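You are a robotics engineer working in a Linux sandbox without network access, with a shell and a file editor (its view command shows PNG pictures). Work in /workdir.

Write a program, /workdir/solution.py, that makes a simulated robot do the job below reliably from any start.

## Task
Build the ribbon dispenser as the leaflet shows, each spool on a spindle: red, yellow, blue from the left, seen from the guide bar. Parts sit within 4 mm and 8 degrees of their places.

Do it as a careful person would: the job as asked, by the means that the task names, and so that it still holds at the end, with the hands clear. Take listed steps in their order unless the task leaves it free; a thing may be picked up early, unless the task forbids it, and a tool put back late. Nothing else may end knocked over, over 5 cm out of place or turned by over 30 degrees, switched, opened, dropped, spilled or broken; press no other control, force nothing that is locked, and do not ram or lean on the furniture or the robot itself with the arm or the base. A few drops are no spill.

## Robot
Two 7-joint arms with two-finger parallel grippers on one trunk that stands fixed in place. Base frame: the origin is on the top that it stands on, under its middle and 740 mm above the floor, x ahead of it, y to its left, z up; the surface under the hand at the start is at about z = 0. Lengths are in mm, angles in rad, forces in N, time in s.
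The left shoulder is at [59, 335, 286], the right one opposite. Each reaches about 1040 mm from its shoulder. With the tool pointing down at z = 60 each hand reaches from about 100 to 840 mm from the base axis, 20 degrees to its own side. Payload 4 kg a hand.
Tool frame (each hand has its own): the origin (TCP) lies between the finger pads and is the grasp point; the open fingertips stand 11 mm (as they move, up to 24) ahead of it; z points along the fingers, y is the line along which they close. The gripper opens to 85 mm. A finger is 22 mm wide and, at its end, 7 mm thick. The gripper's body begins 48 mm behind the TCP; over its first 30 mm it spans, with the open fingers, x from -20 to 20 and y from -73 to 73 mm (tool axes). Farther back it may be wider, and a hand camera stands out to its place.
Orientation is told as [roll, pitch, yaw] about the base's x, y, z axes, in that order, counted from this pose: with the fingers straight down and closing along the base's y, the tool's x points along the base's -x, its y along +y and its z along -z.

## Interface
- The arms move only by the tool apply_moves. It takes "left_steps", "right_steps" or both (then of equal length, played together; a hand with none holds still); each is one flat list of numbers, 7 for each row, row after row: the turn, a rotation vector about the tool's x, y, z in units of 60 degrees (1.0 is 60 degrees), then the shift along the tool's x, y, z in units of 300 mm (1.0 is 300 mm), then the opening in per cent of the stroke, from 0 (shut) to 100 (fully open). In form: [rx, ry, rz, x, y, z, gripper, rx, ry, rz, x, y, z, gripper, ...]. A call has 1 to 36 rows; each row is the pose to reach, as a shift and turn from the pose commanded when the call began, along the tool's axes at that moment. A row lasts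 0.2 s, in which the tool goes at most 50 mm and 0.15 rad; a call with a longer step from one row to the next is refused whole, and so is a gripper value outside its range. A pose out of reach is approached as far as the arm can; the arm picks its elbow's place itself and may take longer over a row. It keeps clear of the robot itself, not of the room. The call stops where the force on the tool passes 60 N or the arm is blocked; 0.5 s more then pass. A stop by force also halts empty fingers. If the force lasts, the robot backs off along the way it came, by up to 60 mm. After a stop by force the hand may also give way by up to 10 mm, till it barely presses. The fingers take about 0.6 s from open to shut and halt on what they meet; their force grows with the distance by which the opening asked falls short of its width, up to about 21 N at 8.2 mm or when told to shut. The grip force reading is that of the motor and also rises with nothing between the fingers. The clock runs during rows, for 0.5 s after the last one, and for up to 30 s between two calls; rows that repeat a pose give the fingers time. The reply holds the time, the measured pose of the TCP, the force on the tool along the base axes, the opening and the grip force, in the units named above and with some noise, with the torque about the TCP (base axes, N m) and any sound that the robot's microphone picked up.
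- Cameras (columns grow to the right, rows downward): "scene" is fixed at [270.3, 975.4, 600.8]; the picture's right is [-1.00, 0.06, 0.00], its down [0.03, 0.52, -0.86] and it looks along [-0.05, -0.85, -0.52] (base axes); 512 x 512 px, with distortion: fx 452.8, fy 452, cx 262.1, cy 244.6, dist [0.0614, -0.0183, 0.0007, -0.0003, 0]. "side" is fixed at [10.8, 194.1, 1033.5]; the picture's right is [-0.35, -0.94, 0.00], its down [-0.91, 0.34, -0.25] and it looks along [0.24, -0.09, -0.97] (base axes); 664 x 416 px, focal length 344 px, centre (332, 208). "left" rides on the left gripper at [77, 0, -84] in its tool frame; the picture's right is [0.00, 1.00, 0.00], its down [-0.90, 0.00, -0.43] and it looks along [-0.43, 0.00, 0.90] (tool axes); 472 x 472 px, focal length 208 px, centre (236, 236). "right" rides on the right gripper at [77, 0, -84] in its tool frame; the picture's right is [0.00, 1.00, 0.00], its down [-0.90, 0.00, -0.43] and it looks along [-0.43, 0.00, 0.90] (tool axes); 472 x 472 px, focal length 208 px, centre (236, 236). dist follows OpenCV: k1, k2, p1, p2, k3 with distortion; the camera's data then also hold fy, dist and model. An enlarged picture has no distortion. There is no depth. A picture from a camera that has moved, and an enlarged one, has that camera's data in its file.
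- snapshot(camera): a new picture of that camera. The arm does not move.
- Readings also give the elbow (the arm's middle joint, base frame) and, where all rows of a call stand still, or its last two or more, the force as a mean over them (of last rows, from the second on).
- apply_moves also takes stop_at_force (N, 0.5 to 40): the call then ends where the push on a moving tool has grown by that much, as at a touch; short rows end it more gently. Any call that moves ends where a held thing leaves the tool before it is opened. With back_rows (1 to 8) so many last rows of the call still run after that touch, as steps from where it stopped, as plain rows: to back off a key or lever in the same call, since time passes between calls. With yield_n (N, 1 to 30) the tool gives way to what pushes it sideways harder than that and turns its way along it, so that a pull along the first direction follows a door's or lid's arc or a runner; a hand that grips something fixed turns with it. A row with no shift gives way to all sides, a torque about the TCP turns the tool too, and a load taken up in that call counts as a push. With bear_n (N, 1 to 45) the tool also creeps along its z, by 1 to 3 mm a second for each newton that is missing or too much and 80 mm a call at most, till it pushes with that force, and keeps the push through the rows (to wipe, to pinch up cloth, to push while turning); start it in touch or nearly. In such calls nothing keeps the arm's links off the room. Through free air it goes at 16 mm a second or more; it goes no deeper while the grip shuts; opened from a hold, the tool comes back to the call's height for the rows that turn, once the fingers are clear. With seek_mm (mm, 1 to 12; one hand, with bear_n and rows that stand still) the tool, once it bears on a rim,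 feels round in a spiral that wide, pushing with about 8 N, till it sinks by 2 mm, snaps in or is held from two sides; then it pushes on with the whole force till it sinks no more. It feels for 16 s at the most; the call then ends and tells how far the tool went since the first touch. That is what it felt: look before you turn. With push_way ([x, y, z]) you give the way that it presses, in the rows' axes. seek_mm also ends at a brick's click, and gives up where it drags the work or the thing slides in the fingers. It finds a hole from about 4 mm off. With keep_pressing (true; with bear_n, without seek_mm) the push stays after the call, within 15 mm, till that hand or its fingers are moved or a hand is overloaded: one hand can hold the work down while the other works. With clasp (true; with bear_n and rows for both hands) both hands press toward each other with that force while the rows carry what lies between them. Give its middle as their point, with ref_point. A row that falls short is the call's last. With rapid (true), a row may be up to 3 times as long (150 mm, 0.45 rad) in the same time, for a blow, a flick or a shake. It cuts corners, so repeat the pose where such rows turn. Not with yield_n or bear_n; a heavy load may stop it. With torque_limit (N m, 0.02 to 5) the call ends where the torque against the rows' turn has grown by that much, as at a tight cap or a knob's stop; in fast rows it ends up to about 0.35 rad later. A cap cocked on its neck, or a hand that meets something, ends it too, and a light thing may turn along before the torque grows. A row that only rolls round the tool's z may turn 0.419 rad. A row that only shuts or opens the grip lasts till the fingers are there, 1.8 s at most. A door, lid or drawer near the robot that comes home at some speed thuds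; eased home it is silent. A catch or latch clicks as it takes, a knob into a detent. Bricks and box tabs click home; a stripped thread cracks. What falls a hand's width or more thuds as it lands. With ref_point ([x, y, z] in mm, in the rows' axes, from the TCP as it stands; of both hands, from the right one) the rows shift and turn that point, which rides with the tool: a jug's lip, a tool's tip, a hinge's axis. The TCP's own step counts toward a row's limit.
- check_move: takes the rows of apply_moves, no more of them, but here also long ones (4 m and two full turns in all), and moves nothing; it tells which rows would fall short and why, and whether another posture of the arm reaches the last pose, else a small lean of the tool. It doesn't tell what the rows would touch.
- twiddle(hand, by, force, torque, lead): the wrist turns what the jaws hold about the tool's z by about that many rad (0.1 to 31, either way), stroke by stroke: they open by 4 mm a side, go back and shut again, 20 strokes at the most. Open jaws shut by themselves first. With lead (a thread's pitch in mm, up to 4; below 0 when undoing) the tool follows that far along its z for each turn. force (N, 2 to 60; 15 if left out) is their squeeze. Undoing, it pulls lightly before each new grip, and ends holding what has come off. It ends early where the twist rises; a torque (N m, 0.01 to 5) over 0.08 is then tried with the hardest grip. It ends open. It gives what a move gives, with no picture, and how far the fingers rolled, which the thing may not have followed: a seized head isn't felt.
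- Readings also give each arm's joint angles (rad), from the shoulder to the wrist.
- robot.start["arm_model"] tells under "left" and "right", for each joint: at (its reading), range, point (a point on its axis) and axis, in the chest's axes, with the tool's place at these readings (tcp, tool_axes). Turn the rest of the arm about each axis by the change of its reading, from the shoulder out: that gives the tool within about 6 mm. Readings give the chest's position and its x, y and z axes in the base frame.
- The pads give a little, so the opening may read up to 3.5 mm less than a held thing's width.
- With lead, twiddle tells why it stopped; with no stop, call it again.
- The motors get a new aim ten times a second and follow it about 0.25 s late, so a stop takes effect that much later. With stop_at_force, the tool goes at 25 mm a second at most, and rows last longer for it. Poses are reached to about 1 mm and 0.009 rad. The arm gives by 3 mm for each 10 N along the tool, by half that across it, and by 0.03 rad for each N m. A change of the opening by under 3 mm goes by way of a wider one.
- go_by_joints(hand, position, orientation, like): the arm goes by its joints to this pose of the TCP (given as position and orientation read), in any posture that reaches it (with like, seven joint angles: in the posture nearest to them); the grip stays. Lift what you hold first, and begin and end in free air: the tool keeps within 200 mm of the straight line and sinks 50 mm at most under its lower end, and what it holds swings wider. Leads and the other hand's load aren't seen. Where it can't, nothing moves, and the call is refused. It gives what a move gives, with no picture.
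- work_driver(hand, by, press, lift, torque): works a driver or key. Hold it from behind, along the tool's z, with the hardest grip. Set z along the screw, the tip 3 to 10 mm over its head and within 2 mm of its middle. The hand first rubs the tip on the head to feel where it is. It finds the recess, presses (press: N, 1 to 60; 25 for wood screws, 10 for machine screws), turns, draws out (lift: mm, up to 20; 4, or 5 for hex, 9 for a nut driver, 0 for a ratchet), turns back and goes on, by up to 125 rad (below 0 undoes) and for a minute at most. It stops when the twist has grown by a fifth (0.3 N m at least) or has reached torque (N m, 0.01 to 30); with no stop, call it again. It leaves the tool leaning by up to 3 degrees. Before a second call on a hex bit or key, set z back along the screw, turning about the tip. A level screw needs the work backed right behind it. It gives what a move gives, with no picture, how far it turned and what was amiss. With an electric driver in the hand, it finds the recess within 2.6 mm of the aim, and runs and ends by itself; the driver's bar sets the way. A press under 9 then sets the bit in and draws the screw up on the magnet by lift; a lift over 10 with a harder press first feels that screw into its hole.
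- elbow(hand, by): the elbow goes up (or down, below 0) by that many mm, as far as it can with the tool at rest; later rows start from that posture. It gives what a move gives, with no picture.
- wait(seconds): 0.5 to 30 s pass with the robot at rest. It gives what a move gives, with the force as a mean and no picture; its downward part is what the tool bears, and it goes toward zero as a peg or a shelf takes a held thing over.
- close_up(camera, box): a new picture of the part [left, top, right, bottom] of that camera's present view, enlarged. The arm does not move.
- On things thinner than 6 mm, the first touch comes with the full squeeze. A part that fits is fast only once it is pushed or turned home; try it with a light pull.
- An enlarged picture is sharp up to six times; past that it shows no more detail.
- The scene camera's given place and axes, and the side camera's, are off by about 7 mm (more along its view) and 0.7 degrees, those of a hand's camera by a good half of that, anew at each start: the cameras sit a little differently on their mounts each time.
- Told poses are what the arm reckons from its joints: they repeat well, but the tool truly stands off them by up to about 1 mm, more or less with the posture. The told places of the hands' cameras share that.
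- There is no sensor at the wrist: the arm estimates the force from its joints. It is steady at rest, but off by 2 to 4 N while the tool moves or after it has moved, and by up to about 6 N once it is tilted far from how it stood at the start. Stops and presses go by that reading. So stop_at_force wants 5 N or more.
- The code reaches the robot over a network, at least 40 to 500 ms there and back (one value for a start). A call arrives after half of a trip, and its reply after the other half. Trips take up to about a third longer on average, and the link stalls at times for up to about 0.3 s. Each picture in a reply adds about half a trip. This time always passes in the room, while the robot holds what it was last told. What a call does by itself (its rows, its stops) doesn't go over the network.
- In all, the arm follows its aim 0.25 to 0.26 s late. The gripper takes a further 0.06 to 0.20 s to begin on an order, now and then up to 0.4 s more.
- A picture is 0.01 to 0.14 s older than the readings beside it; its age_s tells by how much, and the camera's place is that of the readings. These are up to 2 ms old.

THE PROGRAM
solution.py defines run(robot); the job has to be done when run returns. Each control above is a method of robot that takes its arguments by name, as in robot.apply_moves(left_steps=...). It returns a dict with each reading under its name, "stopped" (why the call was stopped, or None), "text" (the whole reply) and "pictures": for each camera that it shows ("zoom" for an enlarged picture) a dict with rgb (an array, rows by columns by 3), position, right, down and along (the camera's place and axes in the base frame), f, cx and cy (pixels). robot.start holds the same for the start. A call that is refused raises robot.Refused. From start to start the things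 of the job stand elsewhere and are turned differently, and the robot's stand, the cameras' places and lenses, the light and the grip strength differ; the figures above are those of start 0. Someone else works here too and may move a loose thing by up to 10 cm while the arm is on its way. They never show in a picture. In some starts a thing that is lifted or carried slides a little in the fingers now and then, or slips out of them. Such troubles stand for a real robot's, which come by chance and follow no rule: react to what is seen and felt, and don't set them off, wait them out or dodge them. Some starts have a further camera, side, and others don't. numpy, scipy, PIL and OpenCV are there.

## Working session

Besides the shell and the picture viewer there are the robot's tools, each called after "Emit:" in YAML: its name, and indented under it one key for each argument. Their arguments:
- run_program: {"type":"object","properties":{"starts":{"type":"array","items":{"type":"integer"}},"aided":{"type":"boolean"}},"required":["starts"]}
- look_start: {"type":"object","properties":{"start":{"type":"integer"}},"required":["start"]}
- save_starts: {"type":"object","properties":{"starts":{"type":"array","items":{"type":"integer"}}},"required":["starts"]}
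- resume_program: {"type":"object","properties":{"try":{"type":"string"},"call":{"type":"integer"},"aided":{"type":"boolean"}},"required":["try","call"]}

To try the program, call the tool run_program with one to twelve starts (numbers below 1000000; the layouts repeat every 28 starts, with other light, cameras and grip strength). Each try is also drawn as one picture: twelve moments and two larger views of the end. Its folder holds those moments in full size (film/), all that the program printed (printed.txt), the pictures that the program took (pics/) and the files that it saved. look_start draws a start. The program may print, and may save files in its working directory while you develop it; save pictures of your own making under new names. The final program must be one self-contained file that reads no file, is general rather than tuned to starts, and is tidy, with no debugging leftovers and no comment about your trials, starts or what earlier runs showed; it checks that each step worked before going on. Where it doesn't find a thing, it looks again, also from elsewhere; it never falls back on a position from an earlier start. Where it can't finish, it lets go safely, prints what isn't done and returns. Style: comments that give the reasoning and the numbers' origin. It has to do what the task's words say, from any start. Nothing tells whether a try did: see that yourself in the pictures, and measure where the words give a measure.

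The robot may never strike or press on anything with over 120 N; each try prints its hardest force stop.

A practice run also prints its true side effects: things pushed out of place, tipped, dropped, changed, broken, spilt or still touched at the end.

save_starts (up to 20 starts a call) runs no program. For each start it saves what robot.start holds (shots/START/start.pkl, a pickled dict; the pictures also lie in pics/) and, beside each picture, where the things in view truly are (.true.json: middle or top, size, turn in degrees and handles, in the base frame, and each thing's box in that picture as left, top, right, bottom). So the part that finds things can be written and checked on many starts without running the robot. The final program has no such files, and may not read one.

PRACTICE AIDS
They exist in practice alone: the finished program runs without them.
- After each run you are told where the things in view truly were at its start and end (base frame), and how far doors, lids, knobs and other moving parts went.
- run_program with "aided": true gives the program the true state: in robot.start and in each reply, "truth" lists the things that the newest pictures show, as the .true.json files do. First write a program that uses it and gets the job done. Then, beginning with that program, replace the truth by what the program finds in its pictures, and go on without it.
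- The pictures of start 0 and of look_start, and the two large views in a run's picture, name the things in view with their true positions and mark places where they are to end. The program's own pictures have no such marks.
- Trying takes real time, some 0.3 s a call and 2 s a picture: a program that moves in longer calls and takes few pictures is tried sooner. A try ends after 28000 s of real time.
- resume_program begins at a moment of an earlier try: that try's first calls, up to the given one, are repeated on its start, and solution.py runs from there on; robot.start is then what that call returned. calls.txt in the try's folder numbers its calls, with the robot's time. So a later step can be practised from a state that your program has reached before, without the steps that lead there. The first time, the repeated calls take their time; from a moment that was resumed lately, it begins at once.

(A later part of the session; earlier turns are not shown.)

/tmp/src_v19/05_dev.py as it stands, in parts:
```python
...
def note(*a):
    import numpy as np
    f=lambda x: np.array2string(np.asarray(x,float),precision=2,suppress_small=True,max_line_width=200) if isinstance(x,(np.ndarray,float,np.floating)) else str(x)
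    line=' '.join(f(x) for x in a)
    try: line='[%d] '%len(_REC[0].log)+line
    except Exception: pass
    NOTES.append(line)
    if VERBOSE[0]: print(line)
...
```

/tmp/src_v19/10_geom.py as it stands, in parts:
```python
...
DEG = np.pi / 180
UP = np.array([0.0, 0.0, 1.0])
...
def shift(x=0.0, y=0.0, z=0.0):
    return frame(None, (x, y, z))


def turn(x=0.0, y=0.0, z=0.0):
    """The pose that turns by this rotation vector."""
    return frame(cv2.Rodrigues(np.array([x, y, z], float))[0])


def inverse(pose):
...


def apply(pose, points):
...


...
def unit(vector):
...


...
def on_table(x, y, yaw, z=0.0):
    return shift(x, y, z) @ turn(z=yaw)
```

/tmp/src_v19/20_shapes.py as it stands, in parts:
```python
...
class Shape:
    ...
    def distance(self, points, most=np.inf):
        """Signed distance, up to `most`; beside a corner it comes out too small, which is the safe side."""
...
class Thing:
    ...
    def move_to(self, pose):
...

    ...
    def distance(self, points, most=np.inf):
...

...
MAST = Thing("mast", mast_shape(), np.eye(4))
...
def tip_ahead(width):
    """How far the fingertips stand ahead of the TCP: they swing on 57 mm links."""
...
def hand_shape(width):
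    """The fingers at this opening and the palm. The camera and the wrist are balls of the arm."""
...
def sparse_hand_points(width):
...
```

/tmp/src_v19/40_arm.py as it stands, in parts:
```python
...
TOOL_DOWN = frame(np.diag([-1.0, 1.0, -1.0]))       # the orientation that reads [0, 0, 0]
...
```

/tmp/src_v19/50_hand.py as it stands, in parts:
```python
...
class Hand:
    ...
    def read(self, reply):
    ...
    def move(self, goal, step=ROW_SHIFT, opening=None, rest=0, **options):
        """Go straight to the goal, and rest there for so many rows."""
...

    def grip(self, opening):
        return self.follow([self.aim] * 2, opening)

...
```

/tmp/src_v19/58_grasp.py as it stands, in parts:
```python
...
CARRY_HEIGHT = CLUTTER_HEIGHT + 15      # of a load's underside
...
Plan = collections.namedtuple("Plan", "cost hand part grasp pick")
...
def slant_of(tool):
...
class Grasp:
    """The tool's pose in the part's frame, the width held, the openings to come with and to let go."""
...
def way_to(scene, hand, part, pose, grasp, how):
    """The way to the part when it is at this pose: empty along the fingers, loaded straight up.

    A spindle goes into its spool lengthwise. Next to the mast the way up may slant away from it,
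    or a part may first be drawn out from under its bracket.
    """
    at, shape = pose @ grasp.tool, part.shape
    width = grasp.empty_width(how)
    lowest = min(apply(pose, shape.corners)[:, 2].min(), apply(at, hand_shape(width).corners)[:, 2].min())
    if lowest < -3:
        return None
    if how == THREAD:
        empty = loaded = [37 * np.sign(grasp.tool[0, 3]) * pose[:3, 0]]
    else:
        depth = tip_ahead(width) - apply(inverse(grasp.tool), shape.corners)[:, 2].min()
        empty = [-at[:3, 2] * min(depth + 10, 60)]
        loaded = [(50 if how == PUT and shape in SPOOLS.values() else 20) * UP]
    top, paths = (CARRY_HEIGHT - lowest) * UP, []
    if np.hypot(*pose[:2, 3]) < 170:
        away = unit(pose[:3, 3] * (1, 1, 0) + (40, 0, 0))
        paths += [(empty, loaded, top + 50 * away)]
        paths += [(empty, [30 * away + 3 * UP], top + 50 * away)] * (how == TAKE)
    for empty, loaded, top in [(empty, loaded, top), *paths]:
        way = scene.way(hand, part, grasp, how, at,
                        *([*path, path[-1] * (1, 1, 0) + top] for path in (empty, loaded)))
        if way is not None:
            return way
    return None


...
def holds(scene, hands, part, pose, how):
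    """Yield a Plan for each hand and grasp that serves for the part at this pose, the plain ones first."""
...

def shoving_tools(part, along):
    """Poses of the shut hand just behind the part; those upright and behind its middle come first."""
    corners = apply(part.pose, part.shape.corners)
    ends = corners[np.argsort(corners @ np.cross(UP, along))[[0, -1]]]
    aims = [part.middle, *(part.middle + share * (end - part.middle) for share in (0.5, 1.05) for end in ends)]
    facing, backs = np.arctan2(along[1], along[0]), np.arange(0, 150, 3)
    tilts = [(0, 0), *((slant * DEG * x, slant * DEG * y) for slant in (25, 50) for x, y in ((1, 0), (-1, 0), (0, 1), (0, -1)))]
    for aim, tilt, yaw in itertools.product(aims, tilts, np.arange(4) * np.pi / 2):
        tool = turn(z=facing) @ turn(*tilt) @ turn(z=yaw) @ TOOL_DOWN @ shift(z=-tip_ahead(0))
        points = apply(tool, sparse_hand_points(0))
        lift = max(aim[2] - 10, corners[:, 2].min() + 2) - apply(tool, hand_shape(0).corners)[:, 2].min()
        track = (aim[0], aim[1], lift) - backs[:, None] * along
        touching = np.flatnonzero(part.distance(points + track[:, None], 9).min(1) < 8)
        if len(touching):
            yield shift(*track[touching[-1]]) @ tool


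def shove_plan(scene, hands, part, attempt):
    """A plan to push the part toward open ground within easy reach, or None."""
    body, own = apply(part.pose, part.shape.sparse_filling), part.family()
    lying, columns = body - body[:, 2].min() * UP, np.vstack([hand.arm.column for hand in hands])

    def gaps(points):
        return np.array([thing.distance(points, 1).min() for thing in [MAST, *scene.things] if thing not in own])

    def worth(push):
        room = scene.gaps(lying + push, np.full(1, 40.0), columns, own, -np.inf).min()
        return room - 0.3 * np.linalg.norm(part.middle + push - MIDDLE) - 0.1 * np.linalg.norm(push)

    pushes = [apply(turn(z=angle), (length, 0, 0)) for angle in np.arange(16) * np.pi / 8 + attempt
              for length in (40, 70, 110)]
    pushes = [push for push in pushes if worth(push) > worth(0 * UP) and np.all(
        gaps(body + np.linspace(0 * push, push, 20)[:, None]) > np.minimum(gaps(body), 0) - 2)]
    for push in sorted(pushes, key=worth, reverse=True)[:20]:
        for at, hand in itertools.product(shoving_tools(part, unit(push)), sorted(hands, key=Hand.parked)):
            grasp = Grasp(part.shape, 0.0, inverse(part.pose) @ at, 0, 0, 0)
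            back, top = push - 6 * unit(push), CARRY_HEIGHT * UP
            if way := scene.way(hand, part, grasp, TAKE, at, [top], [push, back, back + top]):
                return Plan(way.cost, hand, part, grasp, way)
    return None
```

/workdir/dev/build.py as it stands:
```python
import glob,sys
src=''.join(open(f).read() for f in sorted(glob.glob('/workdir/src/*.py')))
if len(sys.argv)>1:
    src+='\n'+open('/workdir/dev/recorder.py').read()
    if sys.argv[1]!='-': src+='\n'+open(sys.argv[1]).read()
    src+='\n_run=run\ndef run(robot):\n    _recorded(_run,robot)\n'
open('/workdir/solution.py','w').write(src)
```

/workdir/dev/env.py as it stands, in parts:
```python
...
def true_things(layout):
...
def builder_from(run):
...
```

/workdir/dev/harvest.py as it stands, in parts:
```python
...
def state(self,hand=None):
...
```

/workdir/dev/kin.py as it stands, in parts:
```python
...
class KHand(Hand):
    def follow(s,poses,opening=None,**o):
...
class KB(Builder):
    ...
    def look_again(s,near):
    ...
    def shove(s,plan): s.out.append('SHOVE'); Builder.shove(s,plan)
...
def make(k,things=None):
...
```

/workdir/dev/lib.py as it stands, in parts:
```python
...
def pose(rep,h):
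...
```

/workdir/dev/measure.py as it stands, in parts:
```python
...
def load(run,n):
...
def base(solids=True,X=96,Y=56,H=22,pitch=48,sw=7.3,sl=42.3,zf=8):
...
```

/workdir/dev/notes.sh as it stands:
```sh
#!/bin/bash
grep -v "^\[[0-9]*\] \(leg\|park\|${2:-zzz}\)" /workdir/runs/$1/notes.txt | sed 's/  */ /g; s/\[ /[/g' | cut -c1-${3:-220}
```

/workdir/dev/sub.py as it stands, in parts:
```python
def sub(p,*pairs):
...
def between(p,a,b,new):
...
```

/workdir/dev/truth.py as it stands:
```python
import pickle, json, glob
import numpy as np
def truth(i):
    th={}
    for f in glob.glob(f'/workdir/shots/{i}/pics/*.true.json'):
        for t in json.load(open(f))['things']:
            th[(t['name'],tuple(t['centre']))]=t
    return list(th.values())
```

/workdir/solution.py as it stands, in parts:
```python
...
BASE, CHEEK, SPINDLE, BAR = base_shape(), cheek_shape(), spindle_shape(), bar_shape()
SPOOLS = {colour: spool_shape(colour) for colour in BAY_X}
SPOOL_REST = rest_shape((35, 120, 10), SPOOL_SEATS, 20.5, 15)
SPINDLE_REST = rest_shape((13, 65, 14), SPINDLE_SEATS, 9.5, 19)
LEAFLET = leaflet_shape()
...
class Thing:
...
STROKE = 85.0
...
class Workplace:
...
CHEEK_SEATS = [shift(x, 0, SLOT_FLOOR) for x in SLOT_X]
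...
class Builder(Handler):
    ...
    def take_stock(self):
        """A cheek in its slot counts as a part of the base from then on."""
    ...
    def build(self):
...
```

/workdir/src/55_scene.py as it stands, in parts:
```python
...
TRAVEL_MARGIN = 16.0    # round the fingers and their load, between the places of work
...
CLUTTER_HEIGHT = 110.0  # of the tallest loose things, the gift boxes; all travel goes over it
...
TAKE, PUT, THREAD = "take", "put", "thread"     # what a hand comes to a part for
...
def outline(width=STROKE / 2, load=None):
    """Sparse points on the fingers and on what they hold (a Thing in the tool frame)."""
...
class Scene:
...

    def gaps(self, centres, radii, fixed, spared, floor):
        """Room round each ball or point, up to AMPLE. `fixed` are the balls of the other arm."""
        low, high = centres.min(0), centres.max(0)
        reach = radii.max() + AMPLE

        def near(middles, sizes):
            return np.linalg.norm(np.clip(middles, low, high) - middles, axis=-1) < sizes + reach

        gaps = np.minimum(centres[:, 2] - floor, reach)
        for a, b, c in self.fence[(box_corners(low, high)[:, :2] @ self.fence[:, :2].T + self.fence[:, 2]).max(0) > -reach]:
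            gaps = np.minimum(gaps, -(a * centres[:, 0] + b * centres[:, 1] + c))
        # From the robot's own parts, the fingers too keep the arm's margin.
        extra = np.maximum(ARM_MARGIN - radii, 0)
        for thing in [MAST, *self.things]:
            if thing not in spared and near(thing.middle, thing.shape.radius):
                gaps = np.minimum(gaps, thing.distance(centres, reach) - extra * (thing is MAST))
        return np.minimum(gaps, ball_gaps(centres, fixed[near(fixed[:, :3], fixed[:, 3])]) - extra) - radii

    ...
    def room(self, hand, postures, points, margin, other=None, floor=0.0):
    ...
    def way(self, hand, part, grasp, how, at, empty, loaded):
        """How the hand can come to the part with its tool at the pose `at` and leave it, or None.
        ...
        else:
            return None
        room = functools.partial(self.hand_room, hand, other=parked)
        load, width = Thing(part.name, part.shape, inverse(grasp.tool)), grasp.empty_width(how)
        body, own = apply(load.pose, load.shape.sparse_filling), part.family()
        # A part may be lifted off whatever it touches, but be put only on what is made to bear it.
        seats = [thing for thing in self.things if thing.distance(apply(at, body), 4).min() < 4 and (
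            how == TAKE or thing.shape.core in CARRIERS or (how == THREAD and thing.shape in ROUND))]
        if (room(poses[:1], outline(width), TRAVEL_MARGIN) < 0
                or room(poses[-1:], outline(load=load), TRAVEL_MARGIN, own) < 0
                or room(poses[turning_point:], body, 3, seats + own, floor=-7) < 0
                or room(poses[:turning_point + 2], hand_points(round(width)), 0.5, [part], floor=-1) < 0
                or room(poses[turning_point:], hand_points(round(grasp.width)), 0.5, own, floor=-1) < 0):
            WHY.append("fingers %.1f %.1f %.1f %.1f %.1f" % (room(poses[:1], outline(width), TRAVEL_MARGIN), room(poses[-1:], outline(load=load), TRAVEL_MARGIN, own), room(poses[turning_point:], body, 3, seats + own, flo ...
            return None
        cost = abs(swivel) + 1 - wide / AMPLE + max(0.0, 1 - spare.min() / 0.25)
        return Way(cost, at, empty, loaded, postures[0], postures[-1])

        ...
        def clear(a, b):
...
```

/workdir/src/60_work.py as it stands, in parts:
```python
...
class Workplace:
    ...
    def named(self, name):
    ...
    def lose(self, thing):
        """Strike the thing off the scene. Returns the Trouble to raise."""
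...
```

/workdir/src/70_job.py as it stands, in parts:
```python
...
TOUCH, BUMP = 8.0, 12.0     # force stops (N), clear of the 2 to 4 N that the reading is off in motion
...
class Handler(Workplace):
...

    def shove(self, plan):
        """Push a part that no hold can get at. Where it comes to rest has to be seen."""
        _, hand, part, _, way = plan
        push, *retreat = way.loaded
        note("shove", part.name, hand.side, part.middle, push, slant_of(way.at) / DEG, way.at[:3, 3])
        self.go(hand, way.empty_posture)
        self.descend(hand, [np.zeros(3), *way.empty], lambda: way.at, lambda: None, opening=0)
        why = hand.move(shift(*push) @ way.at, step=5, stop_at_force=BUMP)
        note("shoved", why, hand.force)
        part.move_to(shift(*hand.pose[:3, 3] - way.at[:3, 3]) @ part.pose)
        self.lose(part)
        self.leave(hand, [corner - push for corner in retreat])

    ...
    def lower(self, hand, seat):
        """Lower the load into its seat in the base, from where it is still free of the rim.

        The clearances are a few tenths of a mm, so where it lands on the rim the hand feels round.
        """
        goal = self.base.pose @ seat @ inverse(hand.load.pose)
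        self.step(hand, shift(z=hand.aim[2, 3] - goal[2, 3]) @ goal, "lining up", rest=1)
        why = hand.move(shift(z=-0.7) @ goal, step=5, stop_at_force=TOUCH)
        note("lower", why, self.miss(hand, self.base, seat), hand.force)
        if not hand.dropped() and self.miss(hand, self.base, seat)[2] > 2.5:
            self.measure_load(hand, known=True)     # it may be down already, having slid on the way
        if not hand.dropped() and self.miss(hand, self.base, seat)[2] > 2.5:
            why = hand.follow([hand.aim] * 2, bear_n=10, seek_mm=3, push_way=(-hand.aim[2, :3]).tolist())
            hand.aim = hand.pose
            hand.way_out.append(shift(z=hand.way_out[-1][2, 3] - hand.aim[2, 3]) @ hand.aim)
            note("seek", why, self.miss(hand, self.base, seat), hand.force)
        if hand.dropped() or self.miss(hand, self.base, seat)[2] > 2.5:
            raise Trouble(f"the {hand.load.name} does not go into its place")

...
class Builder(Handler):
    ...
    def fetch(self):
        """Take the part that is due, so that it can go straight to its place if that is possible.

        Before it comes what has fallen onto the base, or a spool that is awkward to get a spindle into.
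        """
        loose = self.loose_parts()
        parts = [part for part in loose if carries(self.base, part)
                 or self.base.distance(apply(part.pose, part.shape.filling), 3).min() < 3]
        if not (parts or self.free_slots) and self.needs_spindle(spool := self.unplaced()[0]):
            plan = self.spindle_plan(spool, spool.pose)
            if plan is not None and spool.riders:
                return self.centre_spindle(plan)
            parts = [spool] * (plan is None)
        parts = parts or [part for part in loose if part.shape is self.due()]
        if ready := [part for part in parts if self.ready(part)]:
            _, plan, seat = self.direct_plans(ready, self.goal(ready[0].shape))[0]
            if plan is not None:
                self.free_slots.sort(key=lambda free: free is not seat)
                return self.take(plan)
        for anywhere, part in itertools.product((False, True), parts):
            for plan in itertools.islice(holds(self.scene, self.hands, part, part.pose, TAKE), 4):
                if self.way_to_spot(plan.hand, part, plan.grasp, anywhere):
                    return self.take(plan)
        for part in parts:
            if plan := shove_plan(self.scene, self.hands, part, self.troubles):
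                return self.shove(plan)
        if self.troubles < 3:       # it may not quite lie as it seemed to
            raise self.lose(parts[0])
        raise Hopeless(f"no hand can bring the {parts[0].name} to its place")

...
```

```bash
cd /workdir && rm -rf /tmp/src_v20 && cp -r src /tmp/src_v20 && python3 - <<'EOF'
exec(open('/workdir/dev/sub.py').read())
sub('55_scene.py',
('''    def gaps(self, centres, radii, fixed, spared, floor):''',
'''    def away(self, point):
        """The direction off the mast or the wall that is near the point, or None."""
        if np.hypot(*point[:2]) < 170:
            return unit(point * (1, 1, 0) + (40, 0, 0))
        beyond = self.fence @ np.r_[point[:2], 1]
        return -self.fence[beyond.argmax()] * (1, 1, 0) if beyond.max() > -110 else None

    def gaps(self, centres, radii, fixed, spared, floor):'''),
('''        if (room(poses[:1], outline(width), TRAVEL_MARGIN) < 0
''','''        body_room = functools.partial(room, points=body, margin=3, spared=seats + own, floor=-7)
        # Where it already lies close to something, it may use up the margin to get out.
        least = min(0.0, body_room(at[None]) - 3.5) if how == TAKE else 0.0
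        if (room(poses[:1], outline(width), TRAVEL_MARGIN) < 0
'''),
('''                or room(poses[turning_point:], body, 3, seats + own, floor=-7) < 0
''','''                or body_room(poses[turning_point:]) < least
'''))
sub('58_grasp.py',
('''    A spindle goes into its spool lengthwise. Next to the mast the way up may slant away from it,
    or a part may first be drawn out from under its bracket.
''','''    A spindle goes into its spool lengthwise. Next to the mast or a wall the way up may slant away
    from it, or a part may first be drawn out, as from under the mast's bracket.
'''),
('''    if np.hypot(*pose[:2, 3]) < 170:
        away = unit(pose[:3, 3] * (1, 1, 0) + (40, 0, 0))
''','''    if (away := scene.away(apply(pose, shape.middle))) is not None:
'''))
between('58_grasp.py','def shoving_tools(part, along):','def shove_plan','''def shoving_tools(part, along):
    """Poses of the shut hand just behind the part or, to drag it, just on top of it.

    Those at its middle come first, and of them the upright ones.
    """
    corners = apply(part.pose, part.shape.corners)
    ends = corners[np.argsort(corners @ np.cross(UP, along))[[0, -1]]]
    aims = [part.middle, *(part.middle + share * (end - part.middle) for share in (0.5, 0.85) for end in ends)]
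    facing, backs = np.arctan2(along[1], along[0]), np.arange(0, 150, 2)
    tilts = [(0, 0), *((slant * DEG * x, slant * DEG * y) for slant in (25, 50)
                       for x, y in ((1, 0), (-1, 0), (0, 1), (0, -1)))]
    for aim, (coming, gap), tilt, yaw in itertools.product(
            aims, ((along, 8), (-UP, 3)), tilts, np.arange(4) * np.pi / 2):
        tool = turn(z=facing) @ turn(*tilt) @ turn(z=yaw) @ TOOL_DOWN @ shift(z=-tip_ahead(0))
        points = apply(tool, hand_shape(0).corners)
        lift = max(aim[2] - 10, corners[:, 2].min() + 2) - points[:, 2].min()
        track = (aim[0], aim[1], lift) - backs[:, None] * coming
        points = np.vstack([points, apply(tool, sparse_hand_points(0))])
        touching = np.flatnonzero(part.distance(points + track[:, None], gap + 1).min(1) < gap)
        if len(touching):
            yield shift(*track[touching[-1]]) @ tool, coming is not along


''')
sub('58_grasp.py',
('''    """A plan to push the part toward open ground within easy reach, or None."""''',
 '''    """A plan to push the part toward open ground within easy reach, and whether by dragging; or None."""'''),
('''        for at, hand in itertools.product(shoving_tools(part, unit(push)), sorted(hands, key=Hand.parked)):
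            grasp = Grasp(part.shape, 0.0, inverse(part.pose) @ at, 0, 0, 0)
            back, top = push - 6 * unit(push), CARRY_HEIGHT * UP
            if way := scene.way(hand, part, grasp, TAKE, at, [top], [push, back, back + top]):
                return Plan(way.cost, hand, part, grasp, way)
''','''        for (at, dragging), hand in itertools.product(shoving_tools(part, unit(push)), sorted(hands, key=Hand.parked)):
            grasp = Grasp(part.shape, 0.0, inverse(part.pose) @ at, 0, 0, 0)
            back, top = push + 6 * (UP if dragging else -unit(push)), CARRY_HEIGHT * UP
            if way := scene.way(hand, part, grasp, TAKE, at, [top], [push, back, back + top]):
                return Plan(way.cost, hand, part, grasp, way), dragging
'''))
sub('70_job.py',
('''    def shove(self, plan):
        """Push a part that no hold can get at. Where it comes to rest has to be seen."""''',
'''    def shove(self, plan, dragging):
        """Push or drag a part that no hold can get at. Where it comes to rest has to be seen."""'''),
('''        why = hand.move(shift(*push) @ way.at, step=5, stop_at_force=BUMP)
        note("shoved", why, hand.force)
        part.move_to(shift(*hand.pose[:3, 3] - way.at[:3, 3]) @ part.pose)
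''','''        if dragging:        # the pads hold on it better than it does on the table
            why = hand.bear([shift(*share * push) @ way.at for share in np.linspace(-0.2, 1, 24).clip(0)], TOUCH)
        else:
            why = hand.move(shift(*push) @ way.at, step=5, stop_at_force=BUMP)
        note("shoved", dragging, why, hand.force, hand.pose[:3, 3] - way.at[:3, 3])
        part.move_to(shift(*(hand.pose - way.at)[:2, 3]) @ part.pose)
'''),
('''            why = hand.follow([hand.aim] * 2, bear_n=10, seek_mm=3, push_way=(-hand.aim[2, :3]).tolist())
            hand.aim = hand.pose
''','''            why = hand.bear([hand.aim] * 2, 10, seek_mm=3)
'''),
('''            if plan := shove_plan(self.scene, self.hands, part, self.troubles):
                return self.shove(plan)
''','''            if found := shove_plan(self.scene, self.hands, part, self.troubles):
                return self.shove(*found)
'''))
sub('50_hand.py',
('''    def grip(self, opening):''','''    def bear(self, poses, force, **options):
        """Follow the poses while pressing straight down with this force, at whatever height that takes."""
        why = self.follow(poses, bear_n=force, push_way=(-self.aim[2, :3]).tolist(), **options)
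        self.aim = self.pose
        return why

    def grip(self, opening):'''))
EOF
grep -n "UNFENCED" src/*.py; sed -i 's/def shove(s,plan): s.out.append(.SHOVE.); Builder.shove(s,plan)/def shove(s,plan,d): s.out.append("DRAG" if d else "SHOVE"); Builder.shove(s,plan,d)/' dev/kin.py
cat > /tmp/a293.py <<'EOF'
exec(open('/workdir/dev/env.py').read())
VERBOSE[0]=False
for run in ('020_start293','020_start283'):
  b=builder_from(run); b.scene.clutter=CLUTTER_HEIGHT
  c=[t for t in b.named('cheek')][-1]
  t=time.process_time()
  for p in itertools.islice(holds(b.scene,b.hands,c,c.pose,TAKE),5): print(p.hand.side,p.cost,p.grasp.width,slant_of(p.pick.at)/DEG,p.pick.loaded)
  print('cpu',time.process_time()-t); t=time.process_time()
  r=shove_plan(b.scene,b.hands,c,0)
  if r: p,d=r; print('shove',d,p.hand.side,p.pick.at[:3,3],slant_of(p.pick.at)/DEG,p.pick.loaded)
  print('cpu',time.process_time()-t)
EOF
OMP_NUM_THREADS=1 python3 /tmp/a293.py
```

```text
src/35_find.py:17:UNFENCED = np.array([[0.0, 0.0, -1e4]])         # a fence is lines (a, b, c); inside, a x + b y + c < 0
src/35_find.py:130:def find(shape, stances, views, known, seeds=(), fence=UNFENCED):
src/55_scene.py:33:        self.fence = UNFENCED
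right 19.681081531794973 62.5 0.17867645967802018 [array([ 0.,  0., 20.]), array([-50.  ,   0.7 , 124.56])]
cpu 0.7154431600000002
shove True left [ 693.32 -131.4    41.92] 25.000000000000004 [array([-70.,   0.,   0.]), array([-70.,   0.,   6.]), array([-70.,   0., 131.])]
cpu 1.02828329
left 2.109886194332382 14 0.2435953021077001 [array([28.8 ,  8.39,  3.  ]), array([ 76.81,  22.37, 124.68])]
left 1.8174164300665394 14 0.2435953021077001 [array([28.8 ,  8.39,  3.  ]), array([ 76.81,  22.37, 124.68])]
right 2.075526870051904 14 0.2435953021077001 [array([28.8 ,  8.39,  3.  ]), array([ 76.81,  22.37, 124.68])]
right 2.680926522391161 14 0.2435953021077001 [array([28.8 ,  8.39,  3.  ]), array([ 76.81,  22.37, 124.68])]
right 1.8267349861872855 14 20.227882878478937 [array([28.8 ,  8.39,  3.  ]), array([ 76.81,  22.37, 124.68])]
cpu 1.9746126089999998
shove True left [ 89.67  37.76 102.35] 0.0 [array([64.67, 26.79,  0.  ]), array([64.67, 26.79,  6.  ]), array([ 64.67,  26.79, 131.  ])]
cpu 1.21475795
```

```bash
cd /workdir && cat > dev/mkresume.py <<'EOF'
# usage: mkresume.py RUN 'slots filled, e.g. 0,1,2' [extra code file]  -> builds solution.py for resume_program at the run's last call
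import sys,pickle,zlib,base64,numpy as np,subprocess
run=sys.argv[1]; log=pickle.load(open(f'/workdir/runs/{run}/log.pkl','rb')); st=pickle.load(open(f'/workdir/runs/{run}/state.pkl','rb'))
start=dict(log[0][2]); start['pictures']={k:{**p,'rgb':np.zeros_like(p['rgb'])} for k,p in start['pictures'].items() if k in('left','right')}
def plain(x):
    if isinstance(x,np.ndarray): return ('nd',x.shape,str(x.dtype),x.tobytes())
    if isinstance(x,dict): return {k:plain(v) for k,v in x.items()}
    if isinstance(x,(list,tuple)): return [plain(v) for v in x]
    return x
blob=base64.b64encode(zlib.compress(pickle.dumps(plain([start,st])))).decode()
code=f'''
import pickle as _p,zlib as _z,base64 as _b
def _un(x):
    if isinstance(x,tuple): return np.frombuffer(x[3],x[2]).reshape(x[1]).copy()
    if isinstance(x,dict): return {{k:_un(v) for k,v in x.items()}}
    if isinstance(x,list): return [_un(v) for v in x]
    return x
_START,_ST=_un(_p.loads(_z.decompress(_b.b64decode({blob!r}))))
_SH={{'base':BASE,'cheek':CHEEK,'spindle':SPINDLE,'bar':BAR,'leaflet':LEAFLET,'spool rest':SPOOL_REST,'spindle rest':SPINDLE_REST,**{{c+' spool':s for c,s in SPOOLS.items()}}}}
_FILLED=[{sys.argv[2]}]
_init=Workplace.__init__
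def _i(self,robot):
    robot.start=_START; _init(self,robot)
    rep=robot.wait(seconds=0.5)
    for h in self.hands: h.read(rep); h.aim=h.pose; h.opening=min(STROKE,h.width)
def _survey(self):
    for h in self.hands: h.mount=_ST['mounts'][h.side]; h.park=_ST['parks'][h.side]
    self.scene.fence=_ST['fence']; self.scene.clutter=CLUTTER_HEIGHT
    self.scene.things=[Thing(n,_SH[n],p) for n,p in _ST['things']]; self.base=self.named('base')[0]
    self.scene.things+=[Thing('cheek',CHEEK,self.base.pose@CHEEK_SEATS[k]) for k in _FILLED]
    _hook(self)
def _hook(self): pass
Workplace.__init__=_i; Workplace.survey=_survey; Builder.choose_front=lambda s:None; Workplace.bare=lambda s,p:True
'''
if len(sys.argv)>3: code+=open(sys.argv[3]).read()
open('/tmp/resume.py','w').write(code)
subprocess.run(['python3','/workdir/dev/build.py','/tmp/resume.py'])
EOF
cat > /tmp/h1.py <<'EOF'
def _hook(self):
    c=self.named('cheek')[0]
    self.take_stock()
    self.shove(*shove_plan(self.scene,self.hands,c,0))
_act=Builder.act
def _a(self):
    _act(self); return not self.free_slots
Builder.act=_a
EOF
python3 - <<'EOF'
exec(open('/workdir/dev/env.py').read())
b=builder_from('020_start293'); print([ (b.base.pose@s)[:3,3] for s in CHEEK_SEATS])
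EOF
wc -l runs/020_start293/calls.txt; tail -2 runs/020_start293/calls.txt
```

```text
[array([265.78,  71.59,   9.78]), array([263.93, 119.55,   9.96]), array([262.07, 167.52,  10.15]), array([260.22, 215.48,  10.34])]
320 runs/020_start293/calls.txt
319 890.5 s snapshot
320 890.7 s close_up
```

```bash
cd /workdir && python3 dev/mkresume.py 020_start293 0,1,2 /tmp/h1.py && wc solution.py
```

```text
  2616  16206 142628 solution.py
```

Emit:
resume_program:
  try: "020_start293"
  call: 318

```text
start 293: the program ran to its end; ended at 1084 s after 88 calls; force stops 0; side effects: rd spindle is still touched; picture: runs/021_start293/film.png
truly, at the start (base frame, mm): dispenser base middle [263.0, 144.0, 11.0], turned 92.0 degrees; dispenser cheek middle [297.0, -14.0, 37.0], turned -80.0 degrees; dispenser cheek middle [245.0, -87.0, 37.0], turned 100.0 degrees; dispenser cheek middle [148.0, -156.0, 37.0], turned -106.0 degrees; dispenser cheek middle [375.0, -149.0, 37.0], turned -71.0 degrees; spool spindle middle [445.0, -85.0, 20.0], turned -148.0 degrees; red ribbon spool middle [347.0, 388.0, 38.0], turned -159.0 degrees; spool spindle middle [482.0, -62.0, 20.0], turned 33.0 degrees; yellow ribbon spool middle [429.0, 420.0, 38.0], turned -159.0 degrees; spool spindle middle [521.0, -37.0, 20.0], turned -147.0 degrees; blue ribbon spool middle [265.0, 356.0, 38.0], turned -159.0 degrees; guide bar middle [402.0, 97.0, 10.0], turned 72.0 degrees; spool rest middle [345.0, 387.0, 8.0], turned -69.0 degrees; spindle rest middle [483.0, -62.0, 10.0], turned -58.0 degrees; leaflet middle [604.0, 218.0, 133.0], turned -92.0 degrees; ribbon carton middle [660.0, 600.0, 40.0], turned -87.0 degrees
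truly, at the end (base frame, mm): dispenser base middle [263.0, 144.0, 11.0], turned 92.0 degrees; dispenser cheek middle [264.0, 120.0, 47.0], turned 92.0 degrees; dispenser cheek middle [260.0, 216.0, 47.0], turned 92.0 degrees; dispenser cheek middle [262.0, 168.0, 47.0], turned 92.0 degrees; dispenser cheek middle [266.0, 72.0, 47.0], turned 93.0 degrees; spool spindle middle [445.0, -85.0, 140.0], turned -150.0 degrees; red ribbon spool middle [347.0, 388.0, 38.0], turned -159.0 degrees; spool spindle middle [482.0, -62.0, 20.0], turned 33.0 degrees; yellow ribbon spool middle [429.0, 420.0, 38.0], turned -159.0 degrees; spool spindle middle [521.0, -37.0, 20.0], turned -147.0 degrees; blue ribbon spool middle [265.0, 356.0, 38.0], turned -159.0 degrees; guide bar middle [402.0, 97.0, 10.0], turned 72.0 degrees; spindle rest middle [483.0, -62.0, 10.0], turned -58.0 degrees; bow carton middle [660.0, -280.0, 55.0], turned -98.0 degrees; leaflet middle [604.0, 218.0, 133.0], turned -92.0 degrees
Trouble: the cheek has slid in the fingers.
The dispenser is built.
real s 174 cpu 13
```

```bash
cd /workdir && bash dev/notes.sh 021_start293 'measure\|load free\|review' 200 | head -40
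```

```text
[2] shove cheek right [703.83 -131.4 7.55] [-70. 0. 0.] 25. [693.32 -131.4 41.92]
[6] shoved True None [6.6 -0.8 8.2] [-65.62 0.4 -18.62]
[15] locate cheek [((0.95, 0.91, 76), [216.0, -316.0, 7.0]), ((0.9, 0.75, 75), [251.0, -286.0, 7.0]), ((0.9, 0.56, 61), [265.0, -353.0, 7.0]), ((0.84, 0.6, 55), [273.0, -297.0, 7.0])]
[27] verify cheek 0.88 1251 [215.6 -315.53 7.35] [-0.42 0.31 0.33 0.83 -2.01 -2.72]
[27] take cheek left 12.25 35.95 0.
[34] width 73.9 [0.09 0.17 -0.01 -0. 0. -0. ]
[37] load cheek 0.94 378 [-0.1 0.29 0.05 -1.58 4.08 -1.08]
[37] set down cheek True [330. -33. 42.] 54.16
[40] load cheek 0.94 369 [-1.27 -0.32 6.5 -11.14 29.41 29.97]
[40] TROUBLE the cheek has slid in the fingers
[42] load cheek 0.96 387 [-0.03 0.01 0. 0.25 0.25 0.49]
[42] set down cheek True [330. -33. 42.] 55.87
[44] load cheek 0.97 387 [0.02 -0. -0.01 0.02 0.43 -0.16]
[51] take cheek right 5.44 54.02 0.8
[60] width 14.1 [0.08 -0.11 -0.22 -0. 0. -0. ]
[66] load cheek 0.88 311 [-2.07 0.13 0.3 -2.68 -31.41 1.49]
[69] load cheek 0.88 324 [-0.03 0. 0. -0.16 -0.87 0.04]
[72] lower None [0.12 -0.11 0.37] [1.9 0.3 5.6]
[77] seated cheek 0.96 230 [0.07 -0.13 0.04 -1.15 -2.13 -3.35]
[77] take spindle left 0.3 0.04 0.
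[87] width 11.5 [0.09 -0.25 0.15 0. -0. 0. ]
```

```bash
cd /workdir && cat > /tmp/h1.py <<'EOF'
_st=shoving_tools
def shoving_tools(part,along): return (t for t in _st(part,along) if t[1])
def _hook(self):
    c=self.named('cheek')[0]
    self.take_stock()
    c.pose=shift(215.6-738.6,-315.5+118.8)@c.pose
    self.lose(c); self.look_again(c.middle)
    for part in (c,c,self.named('bar')[0]):
        note('BEFORE',part.middle,part.pose[:3,0])
        self.shove(*shove_plan(self.scene,self.hands,part,0))
        note('EXPECT',part.middle)
        self.look_again(part.middle)
        note('AFTER',part.middle,part.pose[:3,0])
Builder.act=lambda s:True
EOF
python3 dev/mkresume.py 020_start293 0,1,2 /tmp/h1.py
```

```text
(no output)
```

Emit:
resume_program:
  try: "020_start293"
  call: 318

```text
start 293: the program ran to its end; ended at 1139 s after 85 calls; force stops 0; side effects: none; picture: runs/022_start293/film.png
truly, at the start (base frame, mm): dispenser base middle [263.0, 144.0, 11.0], turned 92.0 degrees; dispenser cheek middle [297.0, -14.0, 37.0], turned -80.0 degrees; dispenser cheek middle [245.0, -87.0, 37.0], turned 100.0 degrees; dispenser cheek middle [148.0, -156.0, 37.0], turned -106.0 degrees; dispenser cheek middle [375.0, -149.0, 37.0], turned -71.0 degrees; spool spindle middle [445.0, -85.0, 20.0], turned -148.0 degrees; red ribbon spool middle [347.0, 388.0, 38.0], turned -159.0 degrees; spool spindle middle [482.0, -62.0, 20.0], turned 33.0 degrees; yellow ribbon spool middle [429.0, 420.0, 38.0], turned -159.0 degrees; spool spindle middle [521.0, -37.0, 20.0], turned -147.0 degrees; blue ribbon spool middle [265.0, 356.0, 38.0], turned -159.0 degrees; guide bar middle [402.0, 97.0, 10.0], turned 72.0 degrees; spool rest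 middle [345.0, 387.0, 8.0], turned -69.0 degrees; spindle rest middle [483.0, -62.0, 10.0], turned -58.0 degrees; leaflet middle [604.0, 218.0, 133.0], turned -92.0 degrees; ribbon carton middle [660.0, 600.0, 40.0], turned -87.0 degrees
truly, at the end (base frame, mm): dispenser base middle [263.0, 144.0, 11.0], turned 92.0 degrees; dispenser cheek middle [264.0, 120.0, 47.0], turned 92.0 degrees; dispenser cheek middle [295.0, -114.0, 7.0], turned -33.0 degrees; dispenser cheek middle [262.0, 168.0, 47.0], turned 92.0 degrees; dispenser cheek middle [266.0, 72.0, 47.0], turned 93.0 degrees; spool spindle middle [445.0, -85.0, 20.0], turned -148.0 degrees; red ribbon spool middle [347.0, 388.0, 38.0], turned -159.0 degrees; spool spindle middle [482.0, -62.0, 20.0], turned 33.0 degrees; yellow ribbon spool middle [429.0, 420.0, 38.0], turned -159.0 degrees; spool spindle middle [521.0, -37.0, 20.0], turned -147.0 degrees; blue ribbon spool middle [265.0, 356.0, 38.0], turned -159.0 degrees; guide bar middle [402.0, 57.0, 10.0], turned 71.0 degrees; spindle rest middle [483.0, -62.0, 10.0], turned -58.0 degrees; leaflet middle [604.0, 218.0, 133.0], turned -92.0 degrees; spool rest middle [345.0, 387.0, 8.0], turned -69.0 degrees
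The dispenser is built.
real s 176 cpu 29
```

```bash
cd /workdir && bash dev/notes.sh 022_start293 'measure\|load free\|review\|locate' 200 | head -40
```

```text
[20] verify cheek 0.95 1244 [215.64 -315.85 7.22] [0.1 -0.18 -0.17 0.6 -0.26 -1.84]
[20] BEFORE [252.09 -322.22 7.28] [0. 0. -1.]
[20] shove cheek left [252.09 -322.22 7.28] [42.1 101.63 0. ] 0. [252.09 -322.22 41.03]
[24] shoved True None [2.2 0.1 9.2] [42.61 98.72 -3.13]
[26] EXPECT [294.7 -223.5 7.28]
[42] verify cheek 0.93 1246 [258.21 -215.72 7.82] [0.38 0.1 0.27 0.95 0.42 0.63]
[42] AFTER [294.68 -221.93 7.9 ] [0. 0. -1.]
[42] BEFORE [294.68 -221.93 7.9 ] [0. 0. -1.]
[42] shove cheek left [294.68 -221.93 7.9 ] [0. 110. 0.] 0. [294.68 -221.93 41.59]
[46] shoved True None [2.8 -2.3 7. ] [0.82 106.73 -3.79]
[48] EXPECT [295.5 -115.2 7.9]
[64] verify cheek 0.93 1219 [257.99 -107.86 7.18] [-0. 0.22 -0.78 -0.98 2.65 -1.12]
[64] AFTER [294.48 -113.98 7.19] [0. 0. -1.]
[64] BEFORE [401.35 96.41 9.4 ] [-0.31 -0.95 0. ]
[64] shove bar left [401.35 96.41 9.4 ] [-0. -40. 0.] 0. [401.35 96.41 46.25]
[68] shoved True None [2.6 2. 6.2] [0.85 -39.21 -2.45]
[70] EXPECT [402.2 57.2 9.4]
[86] verify bar 0.89 1085 [402.41 57.34 10.31] [0.17 0.04 0.65 0.34 5.7 -0.45]
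[86] AFTER [402.41 57.34 10.31] [-0.32 -0.95 0. ]
```

```bash
cd /workdir && cat > dev/kin3.py <<'EOF'
# planner test on jittered layouts
src=open('/workdir/dev/kin.py').read().split("if __name__")[0]; exec(src)
VERBOSE[0]=False
def setup(seed):
    r=np.random.default_rng(seed); k=seed%28
    for _ in range(500):
        T=true_things(k); s=0.03 if seed<28 else 1
        M=shift(330,0)@on_table(*r.normal(0,25*s,2),r.normal(0,0.12*s))@shift(-330,0)
        for t in T:
            t.pose=M@t.pose
            if t.name in('cheek','bar','base'): t.pose=t.pose@on_table(*r.normal(0,6*s,2),r.normal(0,0.3*s))
        ok=True
        for t in T:
            if t.name in('cheek','bar','base','spool rest','spindle rest'):
                pts=apply(t.pose,t.shape.filling)
                if MAST.distance(pts).min()<4 or min(np.hypot(pts[:,0]-59,abs(pts[:,1])-335))<62: ok=False
                if t.name in('cheek','bar','base') and any(u.distance(pts).min()<(15 if s==1 else 1) for u in T if u is not t): ok=False
        if ok: break
    return k,T,ok
for seed in map(int,sys.argv[1:]):
    k,T,ok=setup(seed)
    t=time.process_time(); b=make(k,T); NOTES.clear()
    with contextlib.redirect_stdout(io.StringIO()):
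        try: b.build(); res='ok'
        except Hopeless as e: res='HOPELESS '+str(e)
    print(seed,ok,res,'%.0fs'%(time.process_time()-t),*b.out,[n for n in NOTES if 'TROUBLE' in n][:2],flush=True)
EOF
(OMP_NUM_THREADS=1 python3 dev/kin3.py $(seq 0 2 111) > /tmp/k3a.txt 2>&1 &) ; (OMP_NUM_THREADS=1 python3 dev/kin3.py $(seq 1 2 111) > /tmp/k3b.txt 2>&1 &) ; python3 dev/build.py -
```

```text
(no output)
```

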